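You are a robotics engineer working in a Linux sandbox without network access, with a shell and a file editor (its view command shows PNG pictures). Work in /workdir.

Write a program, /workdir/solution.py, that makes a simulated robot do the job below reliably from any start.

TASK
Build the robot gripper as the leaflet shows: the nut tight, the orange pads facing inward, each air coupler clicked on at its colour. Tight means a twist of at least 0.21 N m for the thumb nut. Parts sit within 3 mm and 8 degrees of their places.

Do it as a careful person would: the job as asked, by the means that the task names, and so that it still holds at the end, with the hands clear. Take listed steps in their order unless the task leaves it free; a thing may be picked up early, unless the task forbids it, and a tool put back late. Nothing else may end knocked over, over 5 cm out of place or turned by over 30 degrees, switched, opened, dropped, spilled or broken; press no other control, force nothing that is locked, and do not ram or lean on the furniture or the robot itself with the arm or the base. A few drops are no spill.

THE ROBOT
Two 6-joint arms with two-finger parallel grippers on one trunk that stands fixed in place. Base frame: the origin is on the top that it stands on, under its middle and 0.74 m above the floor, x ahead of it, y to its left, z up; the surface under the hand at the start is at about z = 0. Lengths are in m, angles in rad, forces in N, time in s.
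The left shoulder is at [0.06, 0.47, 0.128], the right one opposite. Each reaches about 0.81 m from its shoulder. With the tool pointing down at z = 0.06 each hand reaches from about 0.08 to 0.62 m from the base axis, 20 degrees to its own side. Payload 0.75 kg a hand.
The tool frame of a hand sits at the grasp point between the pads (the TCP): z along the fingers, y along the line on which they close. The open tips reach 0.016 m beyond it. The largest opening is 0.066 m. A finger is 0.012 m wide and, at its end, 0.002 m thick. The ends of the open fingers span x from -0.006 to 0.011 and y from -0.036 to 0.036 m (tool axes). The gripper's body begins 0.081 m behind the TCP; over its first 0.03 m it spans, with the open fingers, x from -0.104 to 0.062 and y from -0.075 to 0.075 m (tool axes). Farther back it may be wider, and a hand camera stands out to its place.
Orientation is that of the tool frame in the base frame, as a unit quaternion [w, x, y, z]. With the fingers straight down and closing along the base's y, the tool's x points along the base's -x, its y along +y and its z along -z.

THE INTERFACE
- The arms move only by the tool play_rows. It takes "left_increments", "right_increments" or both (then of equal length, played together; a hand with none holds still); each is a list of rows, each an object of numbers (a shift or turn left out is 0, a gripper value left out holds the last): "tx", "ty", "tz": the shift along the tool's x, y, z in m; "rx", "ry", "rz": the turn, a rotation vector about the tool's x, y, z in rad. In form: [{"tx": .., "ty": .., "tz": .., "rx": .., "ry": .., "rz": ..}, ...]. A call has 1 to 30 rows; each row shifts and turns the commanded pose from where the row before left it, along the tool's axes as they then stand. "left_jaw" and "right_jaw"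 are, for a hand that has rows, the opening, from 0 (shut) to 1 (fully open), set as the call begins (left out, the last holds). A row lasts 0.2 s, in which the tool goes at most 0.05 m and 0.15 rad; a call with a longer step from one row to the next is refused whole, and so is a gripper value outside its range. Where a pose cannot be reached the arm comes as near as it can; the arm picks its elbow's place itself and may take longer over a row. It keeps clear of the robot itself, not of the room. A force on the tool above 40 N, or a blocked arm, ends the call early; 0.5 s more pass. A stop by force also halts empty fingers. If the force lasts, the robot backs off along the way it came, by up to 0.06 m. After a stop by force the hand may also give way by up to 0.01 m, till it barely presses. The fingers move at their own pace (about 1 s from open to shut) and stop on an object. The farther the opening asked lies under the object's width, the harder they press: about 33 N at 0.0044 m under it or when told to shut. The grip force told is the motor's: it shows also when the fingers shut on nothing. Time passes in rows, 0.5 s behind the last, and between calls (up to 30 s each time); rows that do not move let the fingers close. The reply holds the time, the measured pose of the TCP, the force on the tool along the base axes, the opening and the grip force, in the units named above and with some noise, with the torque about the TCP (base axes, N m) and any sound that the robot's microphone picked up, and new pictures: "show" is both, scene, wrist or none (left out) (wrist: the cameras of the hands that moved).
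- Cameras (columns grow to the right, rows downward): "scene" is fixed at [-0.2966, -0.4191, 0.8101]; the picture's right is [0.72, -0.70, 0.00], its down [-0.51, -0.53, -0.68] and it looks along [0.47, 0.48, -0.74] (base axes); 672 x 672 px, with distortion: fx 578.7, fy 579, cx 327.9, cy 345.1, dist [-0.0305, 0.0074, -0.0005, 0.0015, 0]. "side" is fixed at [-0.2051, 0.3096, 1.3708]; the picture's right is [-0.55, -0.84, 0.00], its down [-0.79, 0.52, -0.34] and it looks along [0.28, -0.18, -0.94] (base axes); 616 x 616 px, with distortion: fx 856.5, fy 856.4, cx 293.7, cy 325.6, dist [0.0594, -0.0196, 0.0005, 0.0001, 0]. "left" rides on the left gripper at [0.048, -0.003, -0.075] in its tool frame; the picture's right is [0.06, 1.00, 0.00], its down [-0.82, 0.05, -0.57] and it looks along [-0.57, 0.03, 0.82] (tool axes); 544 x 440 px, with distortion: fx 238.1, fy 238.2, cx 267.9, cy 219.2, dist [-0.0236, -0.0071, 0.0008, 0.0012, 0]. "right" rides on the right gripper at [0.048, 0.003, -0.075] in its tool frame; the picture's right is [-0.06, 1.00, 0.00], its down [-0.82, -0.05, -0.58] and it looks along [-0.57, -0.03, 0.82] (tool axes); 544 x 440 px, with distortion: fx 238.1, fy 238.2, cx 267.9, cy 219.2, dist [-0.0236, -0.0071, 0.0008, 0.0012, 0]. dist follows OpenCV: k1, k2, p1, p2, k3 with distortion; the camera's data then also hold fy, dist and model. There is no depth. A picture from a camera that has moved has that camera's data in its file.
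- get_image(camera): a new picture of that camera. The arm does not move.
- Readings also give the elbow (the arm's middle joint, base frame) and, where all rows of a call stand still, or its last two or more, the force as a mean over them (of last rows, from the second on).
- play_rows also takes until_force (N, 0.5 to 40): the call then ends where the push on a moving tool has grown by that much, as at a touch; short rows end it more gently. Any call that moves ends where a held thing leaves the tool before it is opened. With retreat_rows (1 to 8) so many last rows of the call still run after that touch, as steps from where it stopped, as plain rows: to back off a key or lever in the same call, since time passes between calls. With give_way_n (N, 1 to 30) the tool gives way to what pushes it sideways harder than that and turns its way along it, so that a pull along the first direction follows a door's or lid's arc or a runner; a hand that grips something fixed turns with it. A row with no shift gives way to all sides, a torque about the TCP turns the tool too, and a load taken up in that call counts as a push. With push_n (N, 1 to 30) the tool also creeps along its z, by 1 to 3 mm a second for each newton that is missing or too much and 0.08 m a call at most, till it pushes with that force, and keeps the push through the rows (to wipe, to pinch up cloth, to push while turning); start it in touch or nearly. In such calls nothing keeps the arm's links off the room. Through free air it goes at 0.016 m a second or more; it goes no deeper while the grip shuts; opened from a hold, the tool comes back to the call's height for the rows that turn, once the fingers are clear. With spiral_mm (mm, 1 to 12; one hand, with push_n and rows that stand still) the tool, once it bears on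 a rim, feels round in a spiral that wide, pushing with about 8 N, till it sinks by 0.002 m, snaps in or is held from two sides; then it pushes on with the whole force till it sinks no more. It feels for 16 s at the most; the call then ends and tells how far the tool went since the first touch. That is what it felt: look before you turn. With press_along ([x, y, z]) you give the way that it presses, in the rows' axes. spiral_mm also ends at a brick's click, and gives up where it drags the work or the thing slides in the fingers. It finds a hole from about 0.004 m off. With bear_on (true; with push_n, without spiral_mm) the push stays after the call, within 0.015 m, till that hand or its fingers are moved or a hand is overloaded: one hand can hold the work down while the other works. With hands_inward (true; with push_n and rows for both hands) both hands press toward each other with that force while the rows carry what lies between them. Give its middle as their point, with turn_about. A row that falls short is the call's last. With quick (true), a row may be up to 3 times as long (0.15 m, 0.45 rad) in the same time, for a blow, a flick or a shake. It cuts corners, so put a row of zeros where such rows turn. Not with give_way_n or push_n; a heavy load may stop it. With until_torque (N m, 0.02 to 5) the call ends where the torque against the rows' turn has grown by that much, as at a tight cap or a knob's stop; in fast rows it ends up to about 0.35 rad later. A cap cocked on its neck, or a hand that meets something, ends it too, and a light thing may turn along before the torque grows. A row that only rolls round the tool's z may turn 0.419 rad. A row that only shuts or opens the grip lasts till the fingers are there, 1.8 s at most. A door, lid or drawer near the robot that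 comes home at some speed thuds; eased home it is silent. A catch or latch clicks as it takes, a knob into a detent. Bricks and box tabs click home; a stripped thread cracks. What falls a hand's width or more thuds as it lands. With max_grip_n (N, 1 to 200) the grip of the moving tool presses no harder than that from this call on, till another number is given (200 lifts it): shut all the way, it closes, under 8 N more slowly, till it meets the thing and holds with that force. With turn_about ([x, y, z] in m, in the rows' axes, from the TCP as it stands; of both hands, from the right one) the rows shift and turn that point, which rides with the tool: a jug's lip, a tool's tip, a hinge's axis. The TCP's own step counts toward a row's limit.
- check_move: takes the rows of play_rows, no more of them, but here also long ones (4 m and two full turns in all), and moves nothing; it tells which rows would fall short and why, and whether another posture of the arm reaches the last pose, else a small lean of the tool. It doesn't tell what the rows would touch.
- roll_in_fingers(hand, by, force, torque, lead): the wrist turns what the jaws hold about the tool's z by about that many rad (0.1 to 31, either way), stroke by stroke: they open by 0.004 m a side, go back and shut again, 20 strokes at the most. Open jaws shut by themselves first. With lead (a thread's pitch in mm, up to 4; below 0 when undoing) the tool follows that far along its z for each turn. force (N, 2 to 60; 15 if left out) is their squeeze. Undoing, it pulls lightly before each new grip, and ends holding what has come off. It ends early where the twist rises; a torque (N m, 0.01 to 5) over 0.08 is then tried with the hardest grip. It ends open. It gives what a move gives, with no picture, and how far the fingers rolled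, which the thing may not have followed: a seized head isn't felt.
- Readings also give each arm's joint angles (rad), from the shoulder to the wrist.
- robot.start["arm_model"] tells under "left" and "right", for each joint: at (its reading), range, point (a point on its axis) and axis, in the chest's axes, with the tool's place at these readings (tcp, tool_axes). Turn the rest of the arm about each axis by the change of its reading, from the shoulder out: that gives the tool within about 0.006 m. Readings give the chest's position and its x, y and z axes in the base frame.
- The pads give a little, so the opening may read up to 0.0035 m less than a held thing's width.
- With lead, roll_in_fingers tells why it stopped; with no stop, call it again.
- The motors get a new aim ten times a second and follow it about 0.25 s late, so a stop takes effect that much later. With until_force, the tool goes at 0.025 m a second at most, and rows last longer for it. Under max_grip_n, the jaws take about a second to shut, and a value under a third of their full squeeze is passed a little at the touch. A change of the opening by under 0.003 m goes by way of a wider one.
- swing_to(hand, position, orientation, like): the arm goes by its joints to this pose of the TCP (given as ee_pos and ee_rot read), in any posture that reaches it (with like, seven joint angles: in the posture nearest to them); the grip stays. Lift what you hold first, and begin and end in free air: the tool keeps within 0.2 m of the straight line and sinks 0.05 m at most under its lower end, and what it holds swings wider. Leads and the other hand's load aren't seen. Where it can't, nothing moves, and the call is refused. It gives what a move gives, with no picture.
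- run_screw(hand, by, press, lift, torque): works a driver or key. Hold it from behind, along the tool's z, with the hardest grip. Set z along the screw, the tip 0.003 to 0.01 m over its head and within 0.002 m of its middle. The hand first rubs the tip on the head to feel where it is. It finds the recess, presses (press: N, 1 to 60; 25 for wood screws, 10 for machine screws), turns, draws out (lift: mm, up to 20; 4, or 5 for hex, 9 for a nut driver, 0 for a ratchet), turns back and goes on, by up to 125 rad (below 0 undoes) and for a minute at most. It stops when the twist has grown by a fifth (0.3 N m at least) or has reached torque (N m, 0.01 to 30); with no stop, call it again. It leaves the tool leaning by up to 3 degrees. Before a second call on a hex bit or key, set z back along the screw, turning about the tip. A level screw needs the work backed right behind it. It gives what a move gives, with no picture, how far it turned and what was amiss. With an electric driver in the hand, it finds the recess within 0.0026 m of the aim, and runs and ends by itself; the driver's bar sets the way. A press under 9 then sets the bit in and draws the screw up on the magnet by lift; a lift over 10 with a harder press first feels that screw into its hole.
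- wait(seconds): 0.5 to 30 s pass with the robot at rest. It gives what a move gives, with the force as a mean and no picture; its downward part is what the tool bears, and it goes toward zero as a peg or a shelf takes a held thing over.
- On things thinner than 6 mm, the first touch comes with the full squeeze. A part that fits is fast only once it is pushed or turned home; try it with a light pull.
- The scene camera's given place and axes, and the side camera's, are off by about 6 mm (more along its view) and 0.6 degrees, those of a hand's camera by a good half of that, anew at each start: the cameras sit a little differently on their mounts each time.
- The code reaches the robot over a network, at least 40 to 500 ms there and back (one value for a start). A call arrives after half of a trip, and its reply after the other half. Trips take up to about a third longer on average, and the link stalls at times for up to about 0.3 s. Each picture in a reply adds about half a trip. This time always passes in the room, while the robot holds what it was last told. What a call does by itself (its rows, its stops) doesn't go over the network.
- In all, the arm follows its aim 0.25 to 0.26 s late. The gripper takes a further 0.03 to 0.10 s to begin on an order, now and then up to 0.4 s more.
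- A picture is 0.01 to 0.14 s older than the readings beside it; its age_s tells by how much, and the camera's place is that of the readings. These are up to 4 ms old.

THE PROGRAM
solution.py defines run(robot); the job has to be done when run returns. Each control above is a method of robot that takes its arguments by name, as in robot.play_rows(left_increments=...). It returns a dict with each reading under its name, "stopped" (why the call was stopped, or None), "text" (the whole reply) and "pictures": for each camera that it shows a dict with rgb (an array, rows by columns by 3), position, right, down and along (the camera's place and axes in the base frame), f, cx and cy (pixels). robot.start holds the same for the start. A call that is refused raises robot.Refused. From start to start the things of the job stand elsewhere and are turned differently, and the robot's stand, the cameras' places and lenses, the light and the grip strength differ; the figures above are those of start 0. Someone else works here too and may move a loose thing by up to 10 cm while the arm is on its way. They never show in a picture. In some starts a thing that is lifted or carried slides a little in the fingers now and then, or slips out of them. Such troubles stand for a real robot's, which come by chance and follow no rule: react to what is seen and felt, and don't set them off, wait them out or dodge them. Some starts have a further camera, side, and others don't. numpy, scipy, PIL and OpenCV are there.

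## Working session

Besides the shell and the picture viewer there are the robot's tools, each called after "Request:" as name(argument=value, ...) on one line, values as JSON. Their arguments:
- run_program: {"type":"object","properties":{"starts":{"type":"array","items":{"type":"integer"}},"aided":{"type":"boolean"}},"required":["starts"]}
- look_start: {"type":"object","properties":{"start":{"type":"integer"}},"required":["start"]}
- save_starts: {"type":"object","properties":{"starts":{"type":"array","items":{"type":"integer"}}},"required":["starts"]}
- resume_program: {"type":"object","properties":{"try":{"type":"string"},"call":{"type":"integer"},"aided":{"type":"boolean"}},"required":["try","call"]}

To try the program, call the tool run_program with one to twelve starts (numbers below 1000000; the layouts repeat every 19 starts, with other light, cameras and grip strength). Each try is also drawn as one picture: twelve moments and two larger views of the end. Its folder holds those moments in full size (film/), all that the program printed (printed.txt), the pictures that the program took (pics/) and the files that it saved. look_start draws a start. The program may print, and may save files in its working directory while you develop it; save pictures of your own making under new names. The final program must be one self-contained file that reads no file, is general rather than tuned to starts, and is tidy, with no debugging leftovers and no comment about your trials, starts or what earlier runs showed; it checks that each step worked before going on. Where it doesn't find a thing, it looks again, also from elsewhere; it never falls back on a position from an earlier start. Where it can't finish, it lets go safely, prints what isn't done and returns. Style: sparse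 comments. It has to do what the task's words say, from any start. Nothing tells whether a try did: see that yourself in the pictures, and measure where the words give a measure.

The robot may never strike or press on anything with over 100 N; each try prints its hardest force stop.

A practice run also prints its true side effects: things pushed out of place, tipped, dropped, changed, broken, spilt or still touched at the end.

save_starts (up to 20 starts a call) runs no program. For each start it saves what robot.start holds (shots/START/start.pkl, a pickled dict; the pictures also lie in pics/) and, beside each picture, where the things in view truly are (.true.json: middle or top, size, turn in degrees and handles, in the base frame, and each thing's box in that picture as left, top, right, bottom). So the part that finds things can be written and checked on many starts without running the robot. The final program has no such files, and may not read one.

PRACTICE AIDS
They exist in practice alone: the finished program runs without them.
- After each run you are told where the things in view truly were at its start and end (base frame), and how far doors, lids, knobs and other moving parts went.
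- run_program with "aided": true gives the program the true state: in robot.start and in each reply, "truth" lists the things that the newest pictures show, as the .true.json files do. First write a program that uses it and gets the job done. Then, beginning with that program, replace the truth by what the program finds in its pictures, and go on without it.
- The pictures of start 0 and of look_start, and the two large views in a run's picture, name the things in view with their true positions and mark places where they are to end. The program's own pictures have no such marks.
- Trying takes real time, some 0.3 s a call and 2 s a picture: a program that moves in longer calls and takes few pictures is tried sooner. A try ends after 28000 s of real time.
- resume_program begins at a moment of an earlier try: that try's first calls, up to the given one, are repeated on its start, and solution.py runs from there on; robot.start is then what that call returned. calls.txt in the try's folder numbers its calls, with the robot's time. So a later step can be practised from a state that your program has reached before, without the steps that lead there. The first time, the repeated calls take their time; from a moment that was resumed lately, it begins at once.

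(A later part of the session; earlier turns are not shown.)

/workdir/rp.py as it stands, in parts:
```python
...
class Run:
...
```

```bash
cd /workdir && cat lib_see.py lib_plan.py
```

```text
from lib_cal import *
GRAIN = 1.25
# Mean and spread of ln(R/G), ln(B/G) and ln(G) for each colour, measured against the table top.
LOOKS = {WOOD: [(0, 0, -.15), (.035, .08, .35)],
         STEEL: [(-.17, .30, -.05), (.055, .09, .45)],
         BRASS: [(.04, -.50, -.25), (.06, .13, .35)],
         BRONZE: [(.17, -.31, -.25), (.055, .10, .4)],
         BLUE: [(-.56, .82, -.5), (.18, .2, .5)],
         RED: [(.72, .20, -.8), (.2, .14, .4)],
         ORANGE: [(.50, -.42, -.5), (.12, .22, .4)],
         YELLOW: [(.02, -1.0, .05), (.08, .27, .25)],
         BLACK: [(-.13, .28, -1.5), (.14, .24, .42)]}


def colours(view):
    """For each colour, how surely each pixel has it."""
    if not hasattr(view, 'colours'):
        r, g, b = np.log(view.img + 4).transpose(2, 0, 1)
        look = np.dstack([r - g, b - g, g])
        plain = look[::3, ::3][view.covered[::3, ::3] == 0]
        wood = np.array([.18, -.31, 5.])
        for spread in ((.13, .15, .9), (.07, .1, .6), (.04, .07, .4)):
            near = plain[(np.abs(plain - wood) < spread).all(1)]
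            wood = np.median(near, 0) if len(near) > 100 else wood
        odds = np.array([np.exp(-.5 * (((look - wood - mean) / spread) ** 2).sum(2)) for mean, spread in LOOKS.values()])
        view.colours = (odds / (odds.sum(0) + 0.003) * (view.covered == 0)).astype(np.float32)
    return view.colours


def on_plane(T, rays, z):
    """Where rays of a camera at T meet the level z."""
    d = rays @ T[:3, :3].T
    return T[:3, 3] + d * ((z - T[2, 3]) / np.minimum(d[..., 2], -1e-3))[..., None]


def blobs(view, tints, z, least, most):
    """The places, on the level z, of the patches of these colours that have such an area."""
    mask = (sum(colours(view)[c] for c in tints) > .5).astype(np.uint8)
    _, _, stats, middles = cv2.connectedComponentsWithStats(mask)
    rays, pixels = view.rays(np.nan_to_num(middles)), stats[:, cv2.CC_STAT_AREA]
    P = on_plane(view.T, rays, z)
    areas = pixels * (carry(inv(view.T), P)[:, 2] / view.K[0, 0]) ** 2 / norm(rays, axis=1)
    steep = (view.T[2, 3] - z) / norm(P - view.T[:3, 3], axis=1) > 0.55
    return P[steep & (pixels > 7) & (areas > least) & (areas < most)]


class Window:
    """A view's colours round a point, as seen by a camera aimed at it."""

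    def __init__(self, view, centre, radius):
        c = carry(inv(view.T), centre)
        self.range, self.half = norm(c), int(radius / GRAIN)
        across = np.cross([0, 1, 0], c)
        R = np.stack([a / norm(a) for a in (across, np.cross(c, across), c)], 1)
        self.T = view.T @ pose(R=R)
        x, y = np.meshgrid(*[np.arange(-self.half, self.half + 1) * GRAIN] * 2)
        P = np.dstack([x, y, x * 0 + self.range]) @ R.T
        self.open, uv = view.shows(P).astype(np.float32), view.project(P)
        self.colours = [view.sample(uv, layer) * self.open for layer in colours(view)]

    def match(self, T, shape, slack):
        """Shifts a shape over the table to where its colours agree best. Returns the agreement and the pose."""
        P = carry(inv(self.T) @ T, shape.skin)
        order = np.argsort(-P[:, 2])
        tints = np.where((shape.tints <= BRONZE) & (shape.outward @ T[2, :3] < .8), MIRROR, shape.tints)
        uv = (P[order, :2] / P[order, 2:] * self.range / GRAIN + self.half + .5).astype(int)
        low, high, n = uv.min(0) - 4, uv.max(0) + 5, int(slack / GRAIN)
        if low.min() < n or high.max() > 2 * self.half - n:
            return 0., T
        drawn = np.zeros((high - low)[::-1], np.uint8)
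        drawn[uv[:, 1] - low[1], uv[:, 0] - low[0]] = tints[order]
        rim = cv2.dilate(drawn, np.ones((7, 7))) * (cv2.dilate(drawn, np.ones((3, 3))) == 0) > 0
        area = np.s_[low[1] - n:high[1] + n, low[0] - n:high[0] + n]

        def overlap(layer, mask):
            return cv2.matchTemplate(layer[area], mask.astype(np.float32), cv2.TM_CCORR)

        plain = (drawn > 0) & (drawn != MIRROR)
        met = sum(overlap(self.colours[c], (drawn == c) - 1. * rim) for c in np.unique(drawn[plain]))
        score = met / np.maximum(overlap(self.open, plain), 0.7 * plain.sum() + 1)
        v, u = np.unravel_index(score.argmax(), score.shape)
        middle = carry(T, shape.skin.mean(0))
        ray = carry(inv(self.T), middle)
        ray = ray / ray[2] + np.array([u - n, v - n, 0]) * GRAIN / self.range
        return float(score[v, u]), pose(on_plane(self.T, ray, middle[2]) - middle) @ T


def refit(view, T, shape, pivot, sigmas, reaches, blockers=()):
    """Fits a pose near T, along the base's axes and about a pivot. Returns it with the share of edges met."""
    into = inv(view.T)
    others = [(into @ S, other, 0.7) for S, other in blockers if norm(S[:2, 3] - T[:2, 3]) < 130]
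    x, _, share = fit(view, lambda v: into @ about(pivot, v) @ T, shape, np.zeros(6), prior(*sigmas), reaches,
                      lambda v: others)
    return about(pivot, x) @ T, share


class Guess:
    def __init__(self, kind, rest, T, score):
        self.kind, self.rest, self.T, self.score = kind, rest, T, score
        self.middle = carry(T, kind.middle)


def guesses(view, kind, seed, rests, slack=9.):
    """How a part whose colour shows at the seed may lie there, best first."""
    window, eye, out = Window(view, seed, kind.span + slack + 12), view.T[:3, 3], []
    for rest in rests:
        still = kind.round and abs(rest[2, 2]) > .99
        tries = []
        for yaw in np.arange(0, 360, 360 if still else 20) * DEG:
            T = flat(yaw=yaw) @ rest
            mark = carry(T, kind.mark)
            at = eye + (seed - eye) * (eye[2] - mark[2]) / (eye[2] - seed[2])
            tries.append(window.match(pose(at - mark) @ T, kind.shape, slack))
        scores = np.array([score for score, _ in tries])
        peaks = (scores >= np.roll(scores, 1)) & (scores >= np.roll(scores, -1)) & (scores > max(.3, scores.max() - .2))
        for i in [i for i in np.argsort(-scores) if peaks[i]][:3]:
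            T = tries[i][1]
            T, share = refit(view, T, kind.shape, carry(T, kind.middle), (2, 2, .3, .002, .002, .002 if still else .2),
                             (5, 4, 2.5, 2))
            out.append(Guess(kind, rest, T, share + window.match(T, kind.shape, GRAIN)[0]))
            out[-1].share = share
    return sorted(out, key=lambda guess: -guess.score)


def spot(view, kind, rests, wanted):
    """The best guess for each patch of the part's colour at a wanted place."""
    seeds = blobs(view, kind.tints, kind.mark[2], 0.2 * kind.area, 2.5 * kind.area)
    return [best for seed in seeds if wanted(seed) for best in guesses(view, kind, seed, rests)[:1]]


class Table:
    """Where the views show bare table top, and what stands on it besides the parts."""
    CELL = 5.

    def __init__(self, views):
        x, y = np.meshgrid(np.arange(-150, 850, self.CELL), np.arange(-700, 700, self.CELL))
        self.cells = np.dstack([x, y, 0 * x])
        wood, seen, strange = np.zeros((3,) + x.shape, np.float32)
        for view in views:
            P = carry(inv(view.T), self.cells)
            uv, shown = view.project(P), view.shows(P) & (norm(P, axis=2) < 2.2 * view.T[2, 3])
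            wood = np.maximum(wood, view.sample(uv, colours(view)[WOOD]) * shown)
            strange += (1 - view.sample(uv, colours(view).sum(0))) * shown
            seen += shown
        self.bare, self.taken = wood > .5, (wood <= .5) & (seen > 0)
        self.clutter = [self.leaflet()] + self.boxes(self.taken & (strange > .4 * seen))
        self.room = cv2.distanceTransform(self.bare.astype(np.uint8), cv2.DIST_L2, 3) * self.CELL

    def leaflet(self):
        """The leaning board, found by its foot."""
        n, half, best = 56, 212, (-np.inf, None)
        grid = np.dstack(np.meshgrid(*[np.arange(-n, n + 1) * self.CELL] * 2))
        signs = self.taken.astype(np.float32) - self.bare
        for yaw in np.arange(-45, 46, 1.5) * DEG:
            x, y = (grid @ rot(UP * yaw)[:2, :2]).transpose(2, 0, 1)
            foot = (x > 0) & (x < 40) & (np.abs(y) < half)
            round_it = (x > -25) & (x < 40) & (np.abs(y) < half + 45) & ~foot
            score = cv2.filter2D(signs, -1, foot - 1. * round_it, borderType=cv2.BORDER_CONSTANT)
            at = np.unravel_index(score.argmax(), score.shape)
            best = max(best, (score[at], flat(*self.cells[at][:2], yaw)), key=lambda found: found[0])
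        return best[1] @ pose(R=rot([0, .537, 0])), Box((0, 200), (-half, half), (0, 310), STEEL)

    def boxes(self, mask):
        mask = cv2.morphologyEx(mask.astype(np.uint8), cv2.MORPH_OPEN, np.ones((5, 5)))
        out = []
        for contour in cv2.findContours(mask, cv2.RETR_EXTERNAL, cv2.CHAIN_APPROX_NONE)[0]:
            P = self.cells[contour[:, 0, 1], contour[:, 0, 0]]
            low, high = P.min(0) - 8, P.max(0) + 8
            if (high - low).max() > 70:
                out.append((np.eye(4), Box((low[0], high[0]), (low[1], high[1]), (0, 135), STEEL)))
        return out

    def room_at(self, p):
        column, row = ((p[:2] - self.cells[0, 0, :2]) / self.CELL + .5).astype(int)
        return self.room[row, column] if 0 <= row < len(self.room) and 0 <= column < len(self.room[0]) else 0
from lib_cal import *


class Part:
    def __init__(self, kind, T):
        self.kind, self.T, self.seat = kind, T, None


class Scene:
    """Where things stand: the body, the parts, and whatever else is in the way."""

    def __init__(self, arms):
        self.body, self.parts, self.clutter = None, [], []
        self.trunk = [(np.eye(4), Cylinder(52, (0, 100), STEEL)), (pose(R=rot([0, -.25, 0])), Cylinder(35, (0, 800), STEEL))]
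        self.trunk += [(flat(*arm.shoulder[:2]), Cylinder(55, (0, 170), STEEL)) for arm in arms]

    def place_of(self, part):
        return part.T if part.seat is None else self.body @ part.seat

    def solids(self, but=None):
        return [(self.body, BODY.shape)] + [(self.place_of(p), p.kind.shape) for p in self.parts if p is not but]

    def top(self):
        return max([STUD] + [p.seat[2, 3] + p.kind.shape.height for p in self.parts if p.seat is not None])

    def obstacles(self, near, but=None):
        return [(inv(T), shape) for T, shape in self.solids(but) if norm(T[:2, 3] - near[:2]) < shape.radius + 135]

    def gaps(self, T, opening, but=None, load=None):
        """The clearance of the fingers with their load, and that of the rest of the hand."""
        fingers, housing = hand_points(opening)
        if load is not None:
            fingers = np.r_[fingers, load]
        P = carry(T, np.r_[fingers, housing])
        gap = P[:, 2].copy()
        for into, solid in self.obstacles(T[:3, 3], but) + [(inv(S), solid) for S, solid in self.trunk + self.clutter]:
            gap = np.minimum(gap, -solid.depth(carry(into, P)))
        return gap[:len(fingers)].min(), gap[len(fingers):].min()


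def raised(T, height):
    return pose(UP * height) @ T


def hold_of(kind, quarter, lean):
    """The part's pose in the tool frame when it is held."""
    pad = np.array([2., 0, TIP])
    R = rot(UP * quarter * np.pi / 2) @ DOWN @ rot([0, lean, 0])
    return pose(pad) @ inv(pose(kind.hold + UP * 5 * abs(np.sin(lean)), R))


def strain(arm, scene, T, openings, rise, part):
    """How awkward it is to come down on the tool pose T; infinite if it can't be done."""
    stretch = max(arm.stretch(T), arm.stretch(raised(T, rise)))
    q = arm.solve(T) if stretch < 0.99 else None
    if q is None or arm.room(q) < 0.1:
        return np.inf
    tips = min(scene.gaps(T, w, part)[0] for w in openings)
    housing = min(scene.gaps(raised(T, h), openings[0], part)[1] for h in (0, rise))
    if tips < -1 or housing < 4:
        return np.inf
    return (max(0, stretch - .93) * 25 + max(0, .35 - arm.room(q)) * 6
            + max(0, 3 - tips) * .8 + max(0, 8 - tips) * .1 + max(0, 25 - housing) * .1)


class Plan:
    def __init__(self, cost, arm, hold, width, yaw, seat):
        self.cost, self.arm, self.hold, self.width, self.yaw, self.seat = cost, arm, hold, width, yaw, seat
        self.opening = min(FULL_OPENING, width + 14)


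def turns(kind, T):
    if not kind.round:
        return [T]
    return [T @ flat(yaw=a) for a in np.arange(18) * np.pi / 9]


def plan_move(arms, scene, part, seats):
    """The least awkward way to take the part and bring it to one of the seats (base frame), or None."""
    kind, best = part.kind, None
    rise = scene.top() + 14 - seats[0][2, 3] - kind.short
    for lean in np.array([0, 12, -12, 24, -24]) * DEG:
        if best and best.cost < abs(lean) * 8:
            break
        for arm in arms:
            for quarter in range(1 if kind.round else 4):
                hold, width = hold_of(kind, quarter, lean), kind.widths[quarter % len(kind.widths)]
                wide = min(FULL_OPENING, width + 14)
                picks = [(strain(arm, scene, raised(T @ inv(hold), 0), [wide + 4], 75 - kind.hold[2], part), yaw_of(T))
                         for T in turns(kind, part.T)]
                cost, yaw = min(picks)
                if cost == np.inf:
                    continue
                for seat in [T for S in seats for T in turns(kind, S)]:
                    tool = raised(seat, kind.short) @ inv(hold)
                    inward = scene.body[:2, 3] - seat[:2, 3]
                    blind = 1 - tool[:2, 0] @ inward / norm(inward) if norm(inward) > 20 else 0
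                    total = cost + abs(lean) * 8 + .5 * blind ** 2 + (quarter % 2) * .5
                    if best is None or total < best.cost:
                        total += strain(arm, scene, tool, [width + 4], rise, part)
                        if total < (best.cost if best else np.inf):
                            best = Plan(total, arm, hold, width, yaw, seat)
    return best


def drawn_in(arm, T, height):
    """The pose over T at that height, nearer to the shoulder where the arm is too short."""
    T = raised(T, max(0, height - T[2, 3]))
    inward = (arm.shoulder - T[:3, 3]) * [1, 1, 0]
    while arm.stretch(T) > 0.985:
        T = pose(inward / norm(inward) * 5) @ T
    return T


def route(arm, scene, goal, opening, part=None, load=None):
    """Joint waypoints to the tool pose goal that keep the hand and its load clear."""
    def clearance(q):
        tips, housing = scene.gaps(arm.fk(q + arm.offsets), opening, part, load)
        return min(tips, housing)

    def slack(stops):
        worst = np.inf
        for a, b in zip([arm.q] + stops, stops):
            for u in np.linspace(0, 1, 3 + int(np.abs(b - a).max() / .08))[1:-1]:
                q = a + u * (b - a)
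                p = arm.fk(q + arm.offsets)[:3, 3]
                wanted = min([22] + [gap - 2 + .15 * norm(p - at) for gap, at in ends])
                worst = min(worst, clearance(q) - wanted)
        return worst

    end, here = arm.solve(goal), arm.tool
    if end is None:
        raise Trouble('out of reach')
    ends = [(clearance(arm.q), here[:3, 3]), (clearance(end), goal[:3, 3])]
    options = [[end]]
    for height in (120, 150, 185, 230):
        up, over = arm.solve(drawn_in(arm, here, height), arm.q), arm.solve(drawn_in(arm, goal, height), end)
        if up is not None and over is not None:
            options += [[up, end], [over, end], [up, over, end]]
            ready = arm.solve(ready_pose(arm))
            for rolls in ([up[5]], [over[5]], [up[5], over[5]]) if height > 150 else []:
                options.append([up] + [np.r_[ready[:5], roll] for roll in rolls] + [over, end])
    best = (-np.inf, None)
    for stops in sorted(options, key=len):
        room = slack(stops)
        if room >= 0:
            return stops
        best = max(best, (room, stops), key=lambda option: option[0])
    note('route slack', best[0])
    if best[0] < -14:
        raise Trouble('no clear way')
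    return best[1]


def ready_pose(arm):
    return pose((230, np.sign(arm.shoulder[1]) * 290, 230), DOWN)


def parked_pose(arm):
    return pose((270, np.sign(arm.shoulder[1]) * 500, 270), DOWN)
```

```bash
cd /workdir && cat lib_job.py lib_dev.py; cat rp.py
```

```text
from lib_plan import *
PAD = np.array([2., 0, TIP - 4])


class Job:
    def __init__(self, robot):
        self.robot = robot
        self.arms = [Arm(robot, side) for side in ('left', 'right')]
        self.scene = Scene(self.arms)
        self.active = None
        self.part = self.hold = self.anchor = self.width = None

    def travel(self, arm, goal):
        if self.active not in (None, arm):
            self.park(self.active)
        self.active = arm
        load = None if self.part is None else carry(self.hold, self.part.kind.shape.corners[::12, 0])
        for q in route(arm, self.scene, goal, arm.opening, self.part, load):
            if np.abs(q - arm.q).max() > 0.01 or not arm.synced:
                arm.swing(q)
                self.check_grip(arm)

    def park(self, arm):
        self.travel(arm, parked_pose(arm))
        self.active = None

    def survey_views(self):
        views = []
        for arm in self.arms:
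            arm.grip(FULL_OPENING)
            for x, y, lean in ((120, 310, 0), (110, 130, 0), (240, 130, 0), (370, 130, 0), (370, 130, 25),
                               (370, 340, 25), (370, 340, 0), (240, 340, 0)):
                T = pose((x, y * np.sign(arm.shoulder[1]), 240), rot([0, -lean * DEG, 0]) @ DOWN)
                try:
                    self.travel(arm, drawn_in(arm, T, 0))
                except Trouble as t:
                    note('survey', x, y, t)
                    continue
                views.append(arm.look())
                note('SURVEY', arm.side)
        return views

    def body_views(self, arm):
        """Tool poses, far apart by the joints, from which the camera sees the body."""
        centre, options = self.scene.body[:3, 3] + UP * TOP, []
        out = centre - arm.shoulder
        facing = flat(yaw=np.arctan2(out[1], out[0]))[:3, :3]
        for lean in (-10, 5, 20, 35):
            for side in (-15, 0, 15):
                for roll in (-130, -65, 0, 65, 130):
                    R = facing @ rot([side * DEG, -lean * DEG, 0]) @ rot(UP * roll * DEG) @ DOWN
                    T = pose(centre - R @ [10, 0, 95], R)
                    q = arm.solve(T) if arm.stretch(T) < 0.97 else None
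                    if q is not None and arm.room(q) > 0.2 and min(self.scene.gaps(T, FULL_OPENING)) > 35:
                        options.append((np.r_[q[:3] * 2, R[:, 2] * 3, q[5] * .5], T))
        if not options:
            return []
        middle = np.mean([key for key, _ in options], 0)
        chosen = [min(options, key=lambda o: norm(o[0] - middle))]
        while len(chosen) < min(6, len(options)):
            chosen.append(max(options, key=lambda o: min(norm(o[0] - key) for key, _ in chosen)))
        return [raised(chosen[0][1], 30)] + [T for _, T in sorted(chosen[1:], key=lambda o: o[0][-1])]

    def calibrate(self):
        known = Calibration(self.arms, self.scene.body)
        for arm in self.arms[::-1]:
            for i, T in enumerate(self.body_views(arm)):
                try:
                    self.travel(arm, drawn_in(arm, T, 0))
                except Trouble:
                    continue
                view = arm.look()
                known.of_fingers += sight_fingers(arm, view) if i < 3 else []
                found = sight_body(arm, view, self.scene.body)
                for shift in ([12, 0], [-12, 0], [0, 12], [0, -12], [24, 0], [-24, 0], [0, 24], [0, -24]):
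                    found = found or sight_body(arm, view, self.scene.body @ flat(*shift))
                known.of_body += found
                self.scene.body = known.solve()
        note('CAL', repr(known.z.round(4).tolist()))

    def refit(self, view, T, shape, pivot, sigmas, reaches, blockers=()):
        """Fits a pose near T, about the pivot in its own frame. Returns it with the share of edges met."""
        into = inv(view.T)
        others = [(into @ S, other, 0.7) for S, other in blockers if norm(S[:2, 3] - T[:2, 3]) < 130]
        x, _, share = fit(view, lambda v: into @ T @ about(pivot, v), shape, np.zeros(6), prior(*sigmas), reaches,
                          lambda v: others)
        show(view, into @ T @ about(pivot, x), shape, others)
        return T @ about(pivot, x), share

    def check_grip(self, arm):
        if self.part is not None and arm.opening < self.width - 4:
            raise Trouble('it slipped out')

    def sight_load(self, arm, view):
        into, shape = inv(arm.mount), self.part.kind.shape

        def attempt(start, sigmas, reaches):
            x, _, share = fit(view, lambda v: into @ about(PAD, v) @ self.anchor, shape, start, prior(*sigmas), reaches)
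            return share, x

        share, x = attempt(np.zeros(6), (1.2, .4, 1, .005, .012, .01), MEDIUM[1:])
        loose, y = max((attempt([0, 0, dz, 0, ry, 0], (4, .5, 5, .02, .25, .02), MEDIUM)
                        for dz, ry in ((0, 0), (5, 0), (0, .2), (0, -.2))), key=lambda r: r[0])
        note('  held', share, x[:3], x[3:] / DEG, 'loose', loose, y[:3], y[3:] / DEG, 'true', true_hold(arm, self.part, self.anchor), arm.opening)
        if loose > max(share + 0.1, 0.45):
            note('  SLID')
            x = y
            self.hold = self.anchor = about(PAD, y) @ self.anchor
        else:
            self.hold = about(PAD, x) @ self.anchor
        show(view, into @ self.hold, shape)

    def pick(self, part, plan):
        arm, kind = plan.arm, part.kind
        part.T = flat(*part.T[:2, 3], plan.yaw)
        arm.grip(plan.opening)
        self.travel(arm, raised(part.T @ inv(plan.hold), max(75 - kind.hold[2], 35)))
        for height, reaches in ((kind.shape.height - kind.hold[2] + 8, (16, 12) + MEDIUM), (0, MEDIUM)):
            view = arm.look()
            T, share = self.refit(view, part.T, kind.shape, kind.hold, (6, 6, .7, .003, .003, .003 if kind.round else .1),
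                                  reaches, self.scene.solids(part))
            note('  seen', share, untwist(inv(part.T) @ T))
            if share < 0.35:
                raise Trouble('it is no longer there')
            part.T = flat(*T[:2, 3], yaw_of(T), T[2, 3])
            goal = part.T @ inv(plan.hold)
            arm.line(raised(goal, height), 8, **({'show': 'wrist'} if height else {}))
            note('  down', untwist(inv(raised(goal, height)) @ arm.tool)[:3], arm.force)
        arm.line_up(PAD, carry(goal, PAD), 0, 0.8)
        arm.relax()
        arm.grip(0)
        note('  grip', arm.opening, untwist(inv(goal) @ arm.tool)[:3], arm.force)
        if not plan.width - 4.5 < arm.opening < plan.width + 2:
            raise Trouble('the grasp missed')
        self.anchor = inv(arm.tool) @ part.T
        self.anchor[1, 3] -= carry(self.anchor, kind.hold)[1]
        self.part, self.hold, self.width = part, self.anchor, arm.opening
        arm.line(raised(arm.tool, 20), 8, show='wrist')
        self.check_grip(arm)
        self.sight_load(arm, arm.look())

    def observe(self, arm, seat, first=False):
        scene, view = self.scene, arm.look()
        self.check_grip(arm)
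        self.sight_load(arm, view)
        blockers = scene.solids(self.part)[1:] + [(arm.tool @ self.hold, self.part.kind.shape)]
        pivot = np.r_[seat[:2, 3], TOP]
        T, share = self.refit(view, scene.body, BODY.shape, pivot, (3, 3, 1, .003, .003, .03),
                              COARSE[1:] if first else MEDIUM[1:], blockers)
        note('  body', share, untwist(inv(scene.body @ pose(pivot)) @ T @ pose(pivot)), T[2, 3], truth_of(arm.reply, self.part, T))
        if share < 0.45:
            raise Trouble('the body is not where it was')
        scene.body = flat(yaw=yaw_of(T))
        scene.body[:3, 3] = carry(T, pivot) - carry(scene.body, pivot)

    def insert(self, plan):
        arm, part, scene = plan.arm, self.part, self.scene
        kind, seat = part.kind, inv(scene.body) @ plan.seat
        floor = seat[2, 3] + kind.short

        def goal(height):
            return scene.body @ raised(seat, height - seat[2, 3]) @ inv(self.hold)

        def height():
            return (inv(scene.body) @ arm.tool @ self.hold)[2, 3]

        def error():
            return untwist(inv(seat) @ inv(scene.body) @ arm.tool @ self.hold) * [1, 1, 1, 1 / DEG, 1 / DEG, 1 / DEG]

        gate = kind.gates[0]
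        self.travel(arm, goal(scene.top() + 14))
        self.observe(arm, seat, True)
        for attempt in range(4):
            if height() > gate + 25:
                arm.line(goal(gate + 15), 6, show='wrist')
                self.observe(arm, seat)
            arm.line(goal(gate + 6), 4, show='wrist')
            note(' moved', error())
            self.observe(arm, seat)
            foot = self.hold[:3, 3]
            arm.line_up(foot, carry(goal(gate), foot), 4, 0.35)
            note(' hover', error())
            arm.dip(foot, height() - gate + 6.5)
            note(' dip', height() - gate, error(), arm.force)
            if height() > gate - 2.8 and attempt > 0:
                self.feel(arm)
                note(' spiral', height() - gate, error(), arm.force)
            if height() < gate - 2.8:
                break
            arm.line(goal(gate + 10), 4, show='wrist')
            self.observe(arm, seat)
        else:
            raise Trouble('it does not go in')
        heard, felt = [arm.reply.get('heard')], 0
        while kind is not NUT:
            before = height()
            arm.line(goal(max(before - 9, floor - 4)), 2.5, touching=True)
            heard.append(arm.reply.get('heard'))
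            note(' push', error(), arm.force, heard[-1])
            self.check_grip(arm)
            if height() < floor + 1.5:
                break
            if before - height() < 1.5:
                if height() < floor + 4 or felt == 2:
                    break
                felt += 1
                self.feel(arm)
                note(' spiral', error(), arm.force)
        if kind in (RED_COUPLER, BLUE_COUPLER, PISTON):
            for depth in (7, 11, 15):
                if not any(heard) and (kind is not PISTON or depth < 10):
                    arm.line(goal(floor - depth), 2, touching=True)
                    heard.append(arm.reply.get('heard'))
                    note(' more', error(), arm.force, heard[-1])
        arm.relax()
        arm.grip(self.width + (3.5 if kind is PISTON else 6))
        note(' open', error(), arm.opening)
        part.seat, self.part = seat, None
        arm.line(raised(arm.tool, max(TOP, height() + kind.shape.height) + 12 - carry(arm.tool, UP * TIP)[2]), 5)
        arm.grip(45)
        self.inspect(arm, part)

    def feel(self, arm):
        arm.relax()
        arm.play([{}] * 3, push_n=10, spiral_mm=3, press_along=(-arm.tool[2, :3]).tolist())
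        note('   felt', arm.reply['text'].split('\n')[-1][-250:], arm.reply['stopped'])
        arm.synced = False

    def inspect(self, arm, part):
        scene, view = self.scene, arm.look()
        pivot = np.r_[part.seat[:2, 3], TOP]
        T, met = self.refit(view, scene.body, BODY.shape, pivot, (3, 3, 1, .003, .003, .03), MEDIUM, scene.solids()[1:])
        if met > 0.45:
            scene.body = flat(yaw=yaw_of(T))
            scene.body[:3, 3] = carry(T, pivot) - carry(scene.body, pivot)
        S, share = self.refit(view, scene.body @ part.seat, part.kind.shape, UP * 0, (.6, .6, 5, .02, .02, .01), COARSE[1:], scene.solids(part))
        note(' DONE', met, share, untwist(inv(scene.body @ part.seat) @ S)[:3], truth_of(arm.reply, part, scene.body))
        return S

    def tighten(self, nut):
        scene = self.scene
        options = [(strain(arm, scene, T, [40], 35, nut) + (abs(q[5]) * .1 if q is not None else 0), i, arm, T)
                   for arm in self.arms for i in range(12)
                   for T in [scene.body @ flat(yaw=i * np.pi / 6, z=TOP + 19.7 + 7 + TIP) @ pose(R=DOWN)] for q in [arm.solve(T)]]
        cost, i, arm, T = min(options, key=lambda o: o[0])
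        note(' tighten', cost, arm.side)
        arm.grip(40)
        self.travel(arm, raised(T, 35))
        S = self.inspect(arm, nut)
        T = raised(scene.body @ flat(yaw=i * np.pi / 6, z=7 + TIP) @ pose(R=DOWN), np.clip(S[2, 3], 60, 71))
        arm.line(T, 6)
        arm.line_up(UP * (TIP - 4), carry(T, UP * (TIP - 4)), 0, 0.4)
        arm.relax()
        for _ in range(5):
            arm.call('roll_in_fingers', hand=arm.side, by=20, force=20, torque=0.32, lead=1.5)
            arm.synced = False
            stop = arm.reply['stopped']
            note(' roll', untwist(inv(T) @ arm.tool)[:3], arm.tool[:2, 2] / DEG, arm.force, arm.opening, stop, arm.reply.get('fingers rolled'), arm.reply.get('heard'))
            arm.look()
            note('  truth', truth_of(arm.reply, nut, scene.body))
            if stop:
                break
        arm.grip(40)
        arm.line(raised(arm.tool, 25), 6)
        self.inspect(arm, nut)

    def let_go(self):
        arm = self.active
        if arm is None:
            return
        if self.part is not None and arm.opening > self.width - 4:
            part, T = self.part, self.part.T @ inv(self.hold)
            arm.line(raised(arm.tool, 30), 6)
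            self.travel(arm, raised(T, 50))
            arm.line(raised(T, -2), 5, touching=True)
            arm.relax()
        self.part = None
        arm.grip(min(FULL_OPENING, arm.opening + 14))
        arm.line(drawn_in(arm, arm.tool, 140), 10)

    def work(self):
        scene = self.scene
        aided_survey(self)
        for arm in self.arms:
            self.park(arm)
        self.survey_views()
        self.calibrate()
        for kind in ORDER:
            for attempt in range(3):
                try:
                    aided_update(self, attempt)
                    taken = [p.seat[:2, 3] for p in scene.parts if p.kind is kind and p.seat is not None]
                    seats = [scene.body @ S for S in kind.seats if all(norm(S[:2, 3] - t) > 10 for t in taken)]
                    part = ([p for p in scene.parts if p.kind is kind and p.seat is None] + [None])[0]
                    plan = part and plan_move(self.arms, scene, part, seats)
                    note('PART', kind.name, plan and (plan.arm.side, round(plan.cost, 1), plan.hold[:3, 2].round(2)), plan and plan.arm.reply['time_s'])
                    if plan is None:
                        break
                    self.pick(part, plan)
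                    self.insert(plan)
                    if kind is NUT:
                        self.tighten(part)
                    break
                except Trouble as trouble:
                    note('TROUBLE', kind.name, trouble)
                    try:
                        self.let_go()
                    except Trouble as trouble:
                        note('TROUBLE letting go', trouble)
                        self.part = None
        self.park(self.active)
        note('LEADS', *[a.lead for a in self.arms], *[a.bias for a in self.arms])
from lib_job import *
import pickle as _pk, time as _tm, traceback as _tb
np.set_printoptions(suppress=True, linewidth=200, precision=2)
_NOTES, _SHOWN, _LOG = [], [], []
def note(*a):
    _NOTES.append('%d ' % (len(_LOG) - 1) + ' '.join('%.2f' % v if isinstance(v, float) else str(v) for v in a).replace('\n', ' | '))
def show(view, T, shape, blockers=()):
    _SHOWN.append((len(_LOG) - 1, view.project(carry(T, visible(view, T, shape, blockers)[:, 0])).astype(np.float32)))
class Logged:
    def __init__(s, robot): s._r = robot; s.start = robot.start; s.Refused = robot.Refused; _LOG.append(('start', {}, s._slim(robot.start))); s.t0 = _tm.time()
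    def _slim(s, r):
        r = dict(r); r['pictures'] = {k: dict(p, rgb=cv2.imencode('.png', p['rgb'])[1]) for k, p in r.get('pictures', {}).items()}; return r
    def save(s):
        _pk.dump(_LOG, open('log.pkl', 'wb')); _pk.dump(_SHOWN, open('shown.pkl', 'wb')); open('notes.txt', 'w').write('\n'.join(_NOTES) + '\n'); print('real s', round(_tm.time() - s.t0))
    def __getattr__(s, name):
        f = getattr(s._r, name)
        def g(**k):
            try: r = f(**k)
            except s.Refused as e:
                _LOG.append((name, k, {'refused': str(e)})); raise
            _LOG.append((name, k, s._slim(r))); return r
        return g
def true_pose(t):
    return flat(t['centre'][0] * 1e3, t['centre'][1] * 1e3, (t['yaw'] - (90 if 'body' in t['name'] else 0)) * DEG)
def truth_of(reply, part, body):
    things = reply.get('truth') or []
    B = [true_pose(t) for t in things if 'body' in t['name']]
    C = [t for t in things if t['name'] == part.kind.name]
    if not B or not C: return ''
    out = []
    for t in C:
        p = carry(inv(B[0]), np.array(t['centre']) * 1e3)
        if norm(p[:2]) < 70: out.append('T(r %.1f a %.0f foot %.0f yaw %.0f tilt %s)' % (norm(p[:2]), np.arctan2(p[1], p[0]) / DEG % 360, t['foot_top_z'][0] * 1e3, (t['yaw'] - yaw_of(B[0]) / DEG) % 360, t['tilt']))
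    return ' '.join(out) + ' B%s' % np.r_[B[0][:2, 3], yaw_of(B[0]) / DEG].round()
def aided_survey(job):
    scene, kinds = job.scene, {k.name: k for k in ORDER}
    for t in job.robot.start['truth']:
        T = true_pose(t)
        if 'body' in t['name']: scene.body = T
        elif t['name'] in kinds: scene.parts.append(Part(kinds[t['name']], T))
        elif 'leaflet' in t['name']: scene.clutter.append((T @ flat(yaw=np.pi / 2) @ pose((-105, 0, 0), rot([0, .537, 0])), Box((0, 200), (-212, 212), (0, 310), STEEL)))
        elif 'size' in t and t['centre'][2] > 0 and t['size'][2] > .03: scene.clutter.append((T, Box(np.array([-500, 500]) * t['size'][0], np.array([-500, 500]) * t['size'][1], (0, t['size'][2] * 1e3), STEEL)))
def aided_update(job, attempt):
    if not attempt: return
    job.park(job.active)
    scene, kinds, th = job.scene, {k.name: k for k in ORDER}, {}
    for cam in ('scene', 'side'):
        if cam in job.robot.start['pictures']:
            for t in job.robot.get_image(camera=cam)['truth']: th[t['name'], tuple(t.get('centre', ()))] = t
    scene.parts = [p for p in scene.parts if p.seat is not None]
    for t in th.values():
        if 'body' in t['name']: scene.body = true_pose(t)
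    for t in th.values():
        if t['name'] in kinds and (t['foot_top_z'][0] < .004 or t['tilt'] > 8):
            if t['tilt'] < 8: scene.parts.append(Part(kinds[t['name']], true_pose(t)))
            else: note('TOPPLED', t)
def true_hold(arm, part, anchor):
    C = [t for t in arm.reply.get('truth') or [] if t['name'] == part.kind.name]
    if not C: return ''
    t = min(C, key=lambda t: norm(np.array(t['centre']) * 1e3 - arm.tool[:3, 3]))
    c = np.array([-2.5 if part.kind is FINGER else 0, 0, part.kind.shape.height / 2])
    return '%s t%d' % ((carry(inv(arm.tool), np.array(t['centre']) * 1e3) - carry(anchor, c)).round(1), t['tilt'])
def run(robot):
    robot = Logged(robot)
    try:
        Job(robot).work()
    except Exception:
        note(_tb.format_exc()); print(_tb.format_exc()[-600:])
    robot.save()
"""replay helpers"""
import pickle,re,sys
exec(open('/workdir/solution.py').read())
KINDS={k.name:k for k in ORDER}
class Run:
    def __init__(s,run):
        s.name=run; s.L=pickle.load(open(f'/workdir/runs/{run}/log.pkl','rb')); s.notes=open(f'/workdir/runs/{run}/notes.txt').read().split('\n')
        S=s.reply(0)
        class R: start=S
        s.robot=R; s.arms=[Arm(R,h) for h in ('left','right')]; s.arm=dict(zip(('left','right'),s.arms))
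        cal=[n for n in s.notes if ' CAL ' in n]
        if cal: s.z=np.array(eval(cal[0].split(' CAL ')[1])); Calibration(s.arms,np.eye(4)).adopt(s.z)
    def reply(s,i):
        r=dict(s.L[i][2]); r['pictures']={k:dict(p,rgb=cv2.imdecode(p['rgb'],1)) for k,p in r.get('pictures',{}).items()}; return r
    def side(s,i):
        n,k,r=s.L[i]; return k.get('hand') or ('left' if 'left_increments' in k else 'right' if 'right_increments' in k else None)
    def at(s,i,pics=True):
        a=s.arm[s.side(i)]; a.take(s.reply(i) if pics else s.L[i][2]); return a
    def view(s,i):
        a=s.at(i); return a,a.view(a.reply['pictures'][a.side])
def near_truth(r,p,name=None):
    C=[t for t in r.get('truth') or [] if (t['name']==name if name else t['name'] in KINDS)]
    return min(C,key=lambda t:norm(np.array(t['centre'])*1e3-p)) if C else None
```

```bash
cd /workdir && for s in 0 1 2 4 6 11 12 15; do echo "== $s"; grep -E " roll| tighten|  truth|DONE.*" runs/010_start$s/notes.txt | awk '/tighten/{f=1} f' | head -8 | cut -c1-230; done
```

```text
== 0
== 1
== 2
405  tighten 0.00 right
409  DONE 0.81 0.76 [0.25 0.03 7.09] T(r 0.0 a 180 foot 67 yaw 223 tilt 0) B[141.  47. -70.]
418  roll [ 0.66 -4.71  8.56] [-0.33  0.28] [-0.2 -1.  -0.6] 65.80 the twist at the wrist rose to the torque asked for 8.26 None
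419   truth T(r 0.0 a 180 foot 66 yaw 81 tilt 0) B[143.  45. -70.]
423  DONE 0.78 0.69 [-0.39  0.49  6.5 ] T(r 0.0 a 180 foot 66 yaw 81 tilt 0) B[143.  45. -70.]
446  DONE 0.84 0.85 [-0.47  0.23  0.91] T(r 41.2 a 301 foot 50 yaw 300 tilt 0) B[143.  45. -70.]
468  DONE 0.85 0.77 [-0.01 -0.29  0.29] T(r 41.2 a 301 foot 50 yaw 300 tilt 0) T(r 41.6 a 60 foot 50 yaw 60 tilt 0) B[143.  45. -70.]
497  DONE 0.81 0.78 [-0.12 -0.91  1.34] T(r 41.2 a 301 foot 50 yaw 300 tilt 0) T(r 41.6 a 60 foot 50 yaw 60 tilt 0) T(r 41.4 a 180 foot 50 yaw 180 tilt 0) B[143.  45. -70.]
== 4
263  tighten 0.01 left
266  DONE 0.89 0.82 [ 0.   -1.11  9.98] T(r 0.0 a 90 foot 67 yaw 359 tilt 0) B[ 160.   61. -161.]
271  roll [ 6.19 -3.77 12.27] [-0.49 -0.98] [ 0.7 -1.8 -0.1] 65.90 None 14.80 None
272   truth T(r 0.0 a 0 foot 65 yaw 256 tilt 0) B[156.  69. 176.]
273  roll [ 7.37  1.35 14.97] [-0.8  -1.02] [-0.3  2.2 -0.8] 42.50 None 17.28 None
274   truth T(r 0.0 a 0 foot 61 yaw 352 tilt 0) B[156.  71. 175.]
275  roll [14.48 -1.73 11.82] [-1.6  -1.15] [-0.3 -1.1 -0.3] 65.90 the twist at the wrist rose to the torque asked for 8.36 None
276   truth T(r 0.0 a 0 foot 60 yaw 341 tilt 0) B[157.  73. 173.]
== 6
292  tighten 0.02 left
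295  DONE 0.80 0.75 [-0.52  1.11 10.83] T(r 0.0 a 90 foot 67 yaw 68 tilt 0) B[312.  29.   7.]
302  roll [-0.1  -0.93  7.29] [-0.33 -0.14] [-0.7  1.8 -0.5] 66.00 None 15.36 None
303   truth T(r 0.0 a 0 foot 64 yaw 274 tilt 0) B[311.  29.   7.]
304  roll [ 2.89  0.73 16.58] [-0.61  0.09] [-0.6  1.5 -1.2] 41.40 None 15.71 None
305   truth T(r 0.0 a 90 foot 61 yaw 99 tilt 0) B[311.  30.   6.]
306  roll [-2.85  1.39  9.42] [-0.33  0.26] [ 0.7 -0.3  0.5] 65.60 the twist at the wrist rose to the torque asked for 8.52 None
307   truth T(r 0.0 a 346 foot 60 yaw 48 tilt 0) B[311.  24. -12.]
== 11
321  tighten 0.01 left
324  DONE 0.82 0.80 [ 0.43  1.2  10.  ] T(r 0.0 a 0 foot 67 yaw 44 tilt 0) B[185. -29.  48.]
327  roll [ 5.05 -0.92 13.52] [0.26 0.23] [ 0.2 -3.5  0. ] 65.90 None 15.36 None
328   truth T(r 0.0 a 0 foot 65 yaw 248 tilt 0) B[185. -28.  48.]
329  roll [-1.19 -0.9  16.1 ] [ 0.4  -0.66] [ 0.8 -2.5  0. ] 65.90 None 7.68 None
330   truth T(r 0.0 a 0 foot 63 yaw 168 tilt 0) B[185. -28.  48.]
331  roll [ 0.75  3.28 15.88] [ 0.66 -0.42] [-0.3  1.1 -0.4] 62.50 None 15.71 None
332   truth T(r 0.0 a 0 foot 61 yaw 253 tilt 0) B[185. -28.  48.]
== 12
251  tighten 0.01 right
255  DONE 0.88 0.83 [-0.15  0.97 10.02] T(r 0.0 a 83 foot 67 yaw 300 tilt 0) B[356. -64.  88.]
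258  roll [ 1.76  1.07 14.16] [-0.01  0.31] [ 1.2 -0.1 -0.2] 63.40 None 12.23 None
259   truth T(r 0.0 a 0 foot 65 yaw 328 tilt 0) B[355. -65.  88.]
260  roll [  7.3  -12.99  16.15] [0.4  0.11] [-0.8 -1.3 -0.2] 0.00 the grip shut on nothing 7.68 None
261   truth T(r 0.0 a 180 foot 65 yaw 219 tilt 0) B[340. -75.  76.]
265  DONE 0.14 0.20 [-0.12  0.17  1.36] T(r 0.0 a 180 foot 65 yaw 219 tilt 0) B[340. -75.  76.]
312  DONE 0.86 0.83 [-0.32 -0.23  1.52] T(r 41.7 a 60 foot 50 yaw 61 tilt 0) B[340. -75.  76.]
== 15
412  tighten 0.01 right
416  DONE 0.82 0.76 [-0.85  0.39  9.53] T(r 0.0 a 0 foot 67 yaw 80 tilt 0) B[ 241. -104.  178.]
423  roll [ 2.54  1.27 15.48] [ 0.71 -0.26] [-0.5 -1.6  0.1] 41.40 None 18.15 None
424   truth T(r 0.0 a 0 foot 64 yaw 119 tilt 0) B[ 239. -107.  178.]
425  roll [ 4.24  0.2  15.9 ] [ 0.97 -0.01] [ 0.2 -0.5  0.7] 41.50 None 12.57 None
426   truth T(r 0.0 a 333 foot 61 yaw 89 tilt 0) B[ 238. -108.  177.]
427  roll [ 4.59  2.97 15.31] [ 1.17 -1.49] [-1.6  0.1 -0.6] 41.30 the twist at the wrist rose to the torque asked for 7.00 None
428   truth T(r 0.0 a 349 foot 60 yaw 60 tilt 0) B[ 236. -106.  155.]
```

```bash
cd /workdir && grep -h "refused" runs/010_start*/notes.txt | cut -c1-260 | sort | uniq -c | sort -rn | head; ls; ls runs | tr '\n' ' '
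```

```text
      1 597 TROUBLE jaw sensor swing_to was refused: it found no way there; nothing moved
      1 228 TROUBLE round cover swing_to was refused: it found no way there; nothing moved
      1 222 TROUBLE round cover swing_to was refused: it found no way there; nothing moved
      1 167 TROUBLE letting go swing_to was refused: it found no way there; nothing moved
      1 102 TROUBLE bronze ring swing_to was refused: it found no way there; nothing moved
G.json
b.sh
cal1.pkl
cal1.py
cal2.pkl
cal2.py
cam.py
cs1.py
dev.py
ds1.py
e1.py
ft1.pkl
ft1.py
gd.py
gd1.py
gd2.py
gd3.py
gdA.pkl
gdB.pkl
geo1.py
geo2.pkl
geo2.py
kin0.py
lib_arm.py
lib_cal.py
lib_dev.py
lib_geo.py
lib_job.py
lib_parts.py
lib_plan.py
lib_see.py
logw.py
mk.py
mont.py
mv1.py
o1.txt
o2.txt
old
old_parts.py
pg1.pkl
pg1.py
pg2.py
pg3.py
pics
plot.py
rlog.py
rp.py
runs
sg1.pkl
sg1.py
shots
sl1.py
sl2.py
solution.py
start0
sv.py
sv2.py
sv3.py
sv3_010_start0.pkl
sv3_010_start7.pkl
sv4.py
sv5.py
t1.py
t2.py
v
vis0.py
002_start3 003_start7 004_start7 005_start7 006_start1 007_start1 007_start2 008_start11 008_start13 008_start2 008_start4 009_start11 009_start3 010_start0 010_start1 010_start10 010_start11 010_start12 010_start15 010_start2 010_start4 010_start5 010_start6 010_start7 010_start8 
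```

```bash
cd /workdir && cat > q1.py <<'E'
from rp import *
for run,idx in (('010_start2',[418]),('010_start12',[258,260]),('010_start4',[271,275])):
    R=Run(run)
    for i in idx:
        n,k,r=R.L[i]; print(run,i,n,k); print(r['text'][-900:].replace('\n',' | ')); print('t',r['time_s']-R.L[i-1][2]['time_s'])
E
python3 q1.py; cat runs/010_start4/printed.txt | head; ls runs/010_start4
```

```text
010_start2 418 roll_in_fingers {'hand': 'right', 'by': 20, 'force': 20, 'torque': 0.32, 'lead': 1.5}
time_s: 754.0 | left_ee_pos: [0.2729, 0.5058, 0.2664] | left_ee_rot: [0.007, 0.022, 0.999, 0.029] | left_contact_force: [-0.1, 0.0, 0.5] | left_mean force: [-0.03, 0.01, -0.1] | left_torque: [-0.02, 0.03, 0.03] | left_width: 0.0446 | left_grip_force: 0.0 | left_joint angles: [-0.117, -0.478, 0.0, 1.901, -0.056, 1.698, -0.169] | left_elbow: [-0.025, 0.46, 0.422] | right_ee_pos: [0.1469, 0.0418, 0.0821] | right_ee_rot: [-0.004, 0.953, 0.301, -0.016] | right_contact_force: [-0.2, -1.0, -0.6] | right_mean force: [-0.07, -0.23, 0.2] | right_torque: [0.04, 0.09, 0.01] | right_width: 0.0658 | right_grip_force: 0.1 | right_joint angles: [1.391, 0.634, 0.0, 1.115, 0.031, 1.401, -2.368] | right_elbow: [0.1, -0.2481, 0.335] | chest position: [0.0001, -0.0001, 0.1282] | chest axes: [[1.0, 0.0, 0.0], [0.0, 1.0, 0.0], [0.0, 0.0, 1.0]] | fingers rolled: 8.255 | strokes: 6 | stopped: the twist at the wrist rose to the torque asked for
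t 97.70000000000005
010_start12 258 roll_in_fingers {'hand': 'right', 'by': 20, 'force': 20, 'torque': 0.32, 'lead': 1.5}
time_s: 471.9 | left_ee_pos: [0.2662, 0.5125, 0.2717] | left_ee_rot: [-0.015, 0.021, 0.999, 0.046] | left_contact_force: [-0.7, 0.5, 0.7] | left_mean force: [0.19, -0.04, -0.05] | left_torque: [-0.01, 0.01, -0.03] | left_width: 0.045 | left_grip_force: 0.0 | left_joint angles: [-0.113, -0.471, 0.0, 1.881, -0.098, 1.749, -0.171] | left_elbow: [-0.0231, 0.4609, 0.4221] | right_ee_pos: [0.3524, -0.0645, 0.0806] | right_ee_rot: [-0.031, 0.814, 0.58, 0.001] | right_contact_force: [1.2, -0.1, -0.2] | right_mean force: [0.67, 0.34, -0.33] | right_torque: [-0.02, -0.02, 0.09] | right_width: 0.0634 | right_grip_force: 0.0 | right_joint angles: [0.923, 0.538, 0.0, 1.285, 0.061, 1.297, 2.81] | right_elbow: [0.1839, -0.3073, 0.3551] | chest position: [-0.0, -0.0002, 0.1279] | chest axes: [[1.0, 0.0, 0.0], [0.0, 1.0, 0.0], [0.0, 0.0, 1.0]] | fingers rolled: 12.235 | strokes: 7
t 66.0
010_start12 260 roll_in_fingers {'hand': 'right', 'by': 20, 'force': 20, 'torque': 0.32, 'lead': 1.5}
time_s: 543.1 | left_ee_pos: [0.266, 0.5125, 0.2719] | left_ee_rot: [-0.014, 0.02, 0.999, 0.047] | left_contact_force: [0.5, 0.3, 0.6] | left_mean force: [-0.05, -0.17, -0.2] | left_torque: [-0.03, 0.01, -0.03] | left_width: 0.045 | left_grip_force: 0.1 | left_joint angles: [-0.113, -0.471, 0.0, 1.881, -0.098, 1.749, -0.169] | left_elbow: [-0.0231, 0.4609, 0.4221] | right_ee_pos: [0.3615, -0.0766, 0.0785] | right_ee_rot: [-0.024, 0.997, -0.076, -0.014] | right_contact_force: [-0.8, -1.3, -0.2] | right_mean force: [-0.32, -0.77, -0.28] | right_torque: [0.02, -0.04, 0.01] | right_width: 0.0 | right_grip_force: 20.5 | right_joint angles: [0.897, 0.524, 0.0, 1.316, 0.052, 1.278, -2.107] |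 right_elbow: [0.1861, -0.312, 0.3579] | chest position: [-0.0, -0.0002, 0.1279] | chest axes: [[1.0, 0.0, 0.0], [0.0, 1.0, 0.0], [0.0, 0.0, 1.0]] | fingers rolled: 7.679 | strokes: 3 | stopped: the grip shut on nothing
t 70.40000000000003
010_start4 271 roll_in_fingers {'hand': 'left', 'by': 20, 'force': 20, 'torque': 0.32, 'lead': 1.5}
time_s: 499.0 | left_ee_pos: [0.1558, 0.0681, 0.0812] | left_ee_rot: [0.0, 0.925, 0.38, -0.01] | left_contact_force: [0.7, -1.8, -0.1] | left_mean force: [0.07, -1.82, 0.26] | left_torque: [-0.02, 0.04, 0.02] | left_width: 0.0659 | left_grip_force: 0.1 | left_joint angles: [1.328, 0.271, 0.0, 1.712, 0.021, 1.155, -1.044] | left_elbow: [0.0931, 0.337, 0.401] | right_ee_pos: [0.26, -0.4894, 0.27] | right_ee_rot: [-0.003, 0.001, 0.999, 0.045] | right_contact_force: [0.2, -0.5, -0.6] | right_mean force: [0.0, 0.16, -0.14] | right_torque: [-0.04, 0.04, -0.02] | right_width: 0.0451 | right_grip_force: 0.0 | right_joint angles: [-0.183, -0.499, 0.0, 1.904, 0.089, 1.758, -0.168] | right_elbow: [-0.03, -0.4531, 0.4199] | chest position: [-0.0, -0.0, 0.1279] | chest axes: [[1.0, 0.0, 0.0], [0.0, 1.0, 0.0], [0.0, 0.0, 1.0]] | fingers rolled: 14.8 | strokes: 7
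t 78.60000000000002
010_start4 275 roll_in_fingers {'hand': 'left', 'by': 20, 'force': 20, 'torque': 0.32, 'lead': 1.5}
time_s: 640.9 | left_ee_pos: [0.155, 0.0766, 0.0816] | left_ee_rot: [-0.018, 0.171, 0.985, -0.009] | left_contact_force: [-0.3, -1.1, -0.3] | left_mean force: [0.25, -0.6, 0.13] | left_torque: [0.01, -0.03, -0.06] | left_width: 0.0659 | left_grip_force: 0.1 | left_joint angles: [1.314, 0.246, 0.0, 1.747, 0.044, 1.147, 0.953] | left_elbow: [0.0931, 0.3429, 0.405] | right_ee_pos: [0.26, -0.4894, 0.27] | right_ee_rot: [-0.003, 0.001, 0.999, 0.045] | right_contact_force: [0.7, 0.6, 1.1] | right_mean force: [-0.13, 0.24, 0.07] | right_torque: [0.01, -0.01, -0.02] | right_width: 0.0451 | right_grip_force: 0.0 | right_joint angles: [-0.183, -0.499, 0.0, 1.904, 0.089, 1.758, -0.168] | right_elbow: [-0.03, -0.4531, 0.4199] | chest position: [-0.0, -0.0, 0.1279] | chest axes: [[1.0, 0.0, 0.0], [0.0, 1.0, 0.0], [0.0, 0.0, 1.0]] | fingers rolled: 8.36 | strokes: 5 | stopped: the twist at the wrist rose to the torque asked for
t 75.69999999999993
real s 2842
calls.txt
film
film.png
log.pkl
notes.txt
pics
printed.txt
shown.pkl
solution.py
```

```bash
cd /workdir && sed -n '/PART thumb nut/,/PART gripper finger/p' runs/010_start2/notes.txt | cut -c1-200 | tail -32
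```

```text
380 PART thumb nut ('left', np.float64(1.4), array([ 0.,  0., -1.])) 605.40
381 route slack -7.66
386   seen 0.72 [ 3.76  1.68 -1.03 -0.    0.    0.  ]
387   down [ 0.34  0.99 -0.23] [0.1 0.4 1.2]
387   seen 0.59 [ 0.92 -0.2   0.24  0.   -0.    0.  ]
388   down [0.75 0.37 0.33] [ 0.2 -0.3  0.6]
391   lined 3 [-0.85  0.05 -0.17] 0.08
393   grip 26.70 [ 0.57  0.69 -0.39] [-0.2  0.4  0.4]
394   held 0.47 [ 0.31 -0.01 -0.74] [-0.02 -0.31 -0.  ] loose 0.72 [ 3.53 -0.28 -6.12] [0.24 5.32 0.  ] true [ 4.8 -1.5 -0.8] t0 26.70
394   SLID
394 route slack -6.93
397   held 0.62 [ 0.    0.27 -0.18] [ 0.06 -0.1   0.01] loose 0.74 [-0.9   0.03  0.6 ] [ 0.25 -5.69 -0.  ] true [0.5 0.1 2.3] t5 26.70
397   SLID
397   body 0.81 [0.17 0.21 0.2  0.   0.   0.  ] 0.29 T(r 0.0 a 180 foot 84 yaw 221 tilt 5) B[141.  47. -70.]
398  moved [-0.27 -0.02 21.54 -0.14  0.12  0.02]
398   held 0.74 [-0.12  0.    0.32] [-0.02 -0.   -0.  ] loose 0.75 [-0.17  0.02  0.42] [-0.18 -0.07  0.  ] true [1.  0.8 1.3] t0 26.70
398   body 0.78 [-0.15 -0.05 -0.06  0.    0.   -0.  ] 0.23 T(r 1.0 a 70 foot 80 yaw 222 tilt 0) B[141.  47. -70.]
399   lined 1 [0.14 0.46 0.12] 0.19
399  hover [ 0.59  0.04 19.69 -0.09  0.27  0.11]
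400  dip -6.19 [-0.63 -0.04  9.31  0.08  1.61  0.12] [0.  0.9 1.6]
402  open [-0.2   0.17  9.18  0.11  1.46  0.11] 32.60
405  DONE 0.79 0.78 [-1.12 -0.33  9.89] T(r 0.0 a 180 foot 67 yaw 223 tilt 0) B[141.  47. -70.]
405  tighten 0.00 right
409  DONE 0.81 0.76 [0.25 0.03 7.09] T(r 0.0 a 180 foot 67 yaw 223 tilt 0) B[141.  47. -70.]
416   lined 6 [-0.37  0.02 -0.01] 0.22
418  roll [ 0.66 -4.71  8.56] [-0.33  0.28] [-0.2 -1.  -0.6] 65.80 the twist at the wrist rose to the torque asked for 8.26 None
419   truth T(r 0.0 a 180 foot 66 yaw 81 tilt 0) B[143.  45. -70.]
423  DONE 0.78 0.69 [-0.39  0.49  6.5 ] T(r 0.0 a 180 foot 66 yaw 81 tilt 0) B[143.  45. -70.]
423 PART gripper finger ('right', np.float64(0.0), array([ 0.,  0., -1.])) 759.40
```

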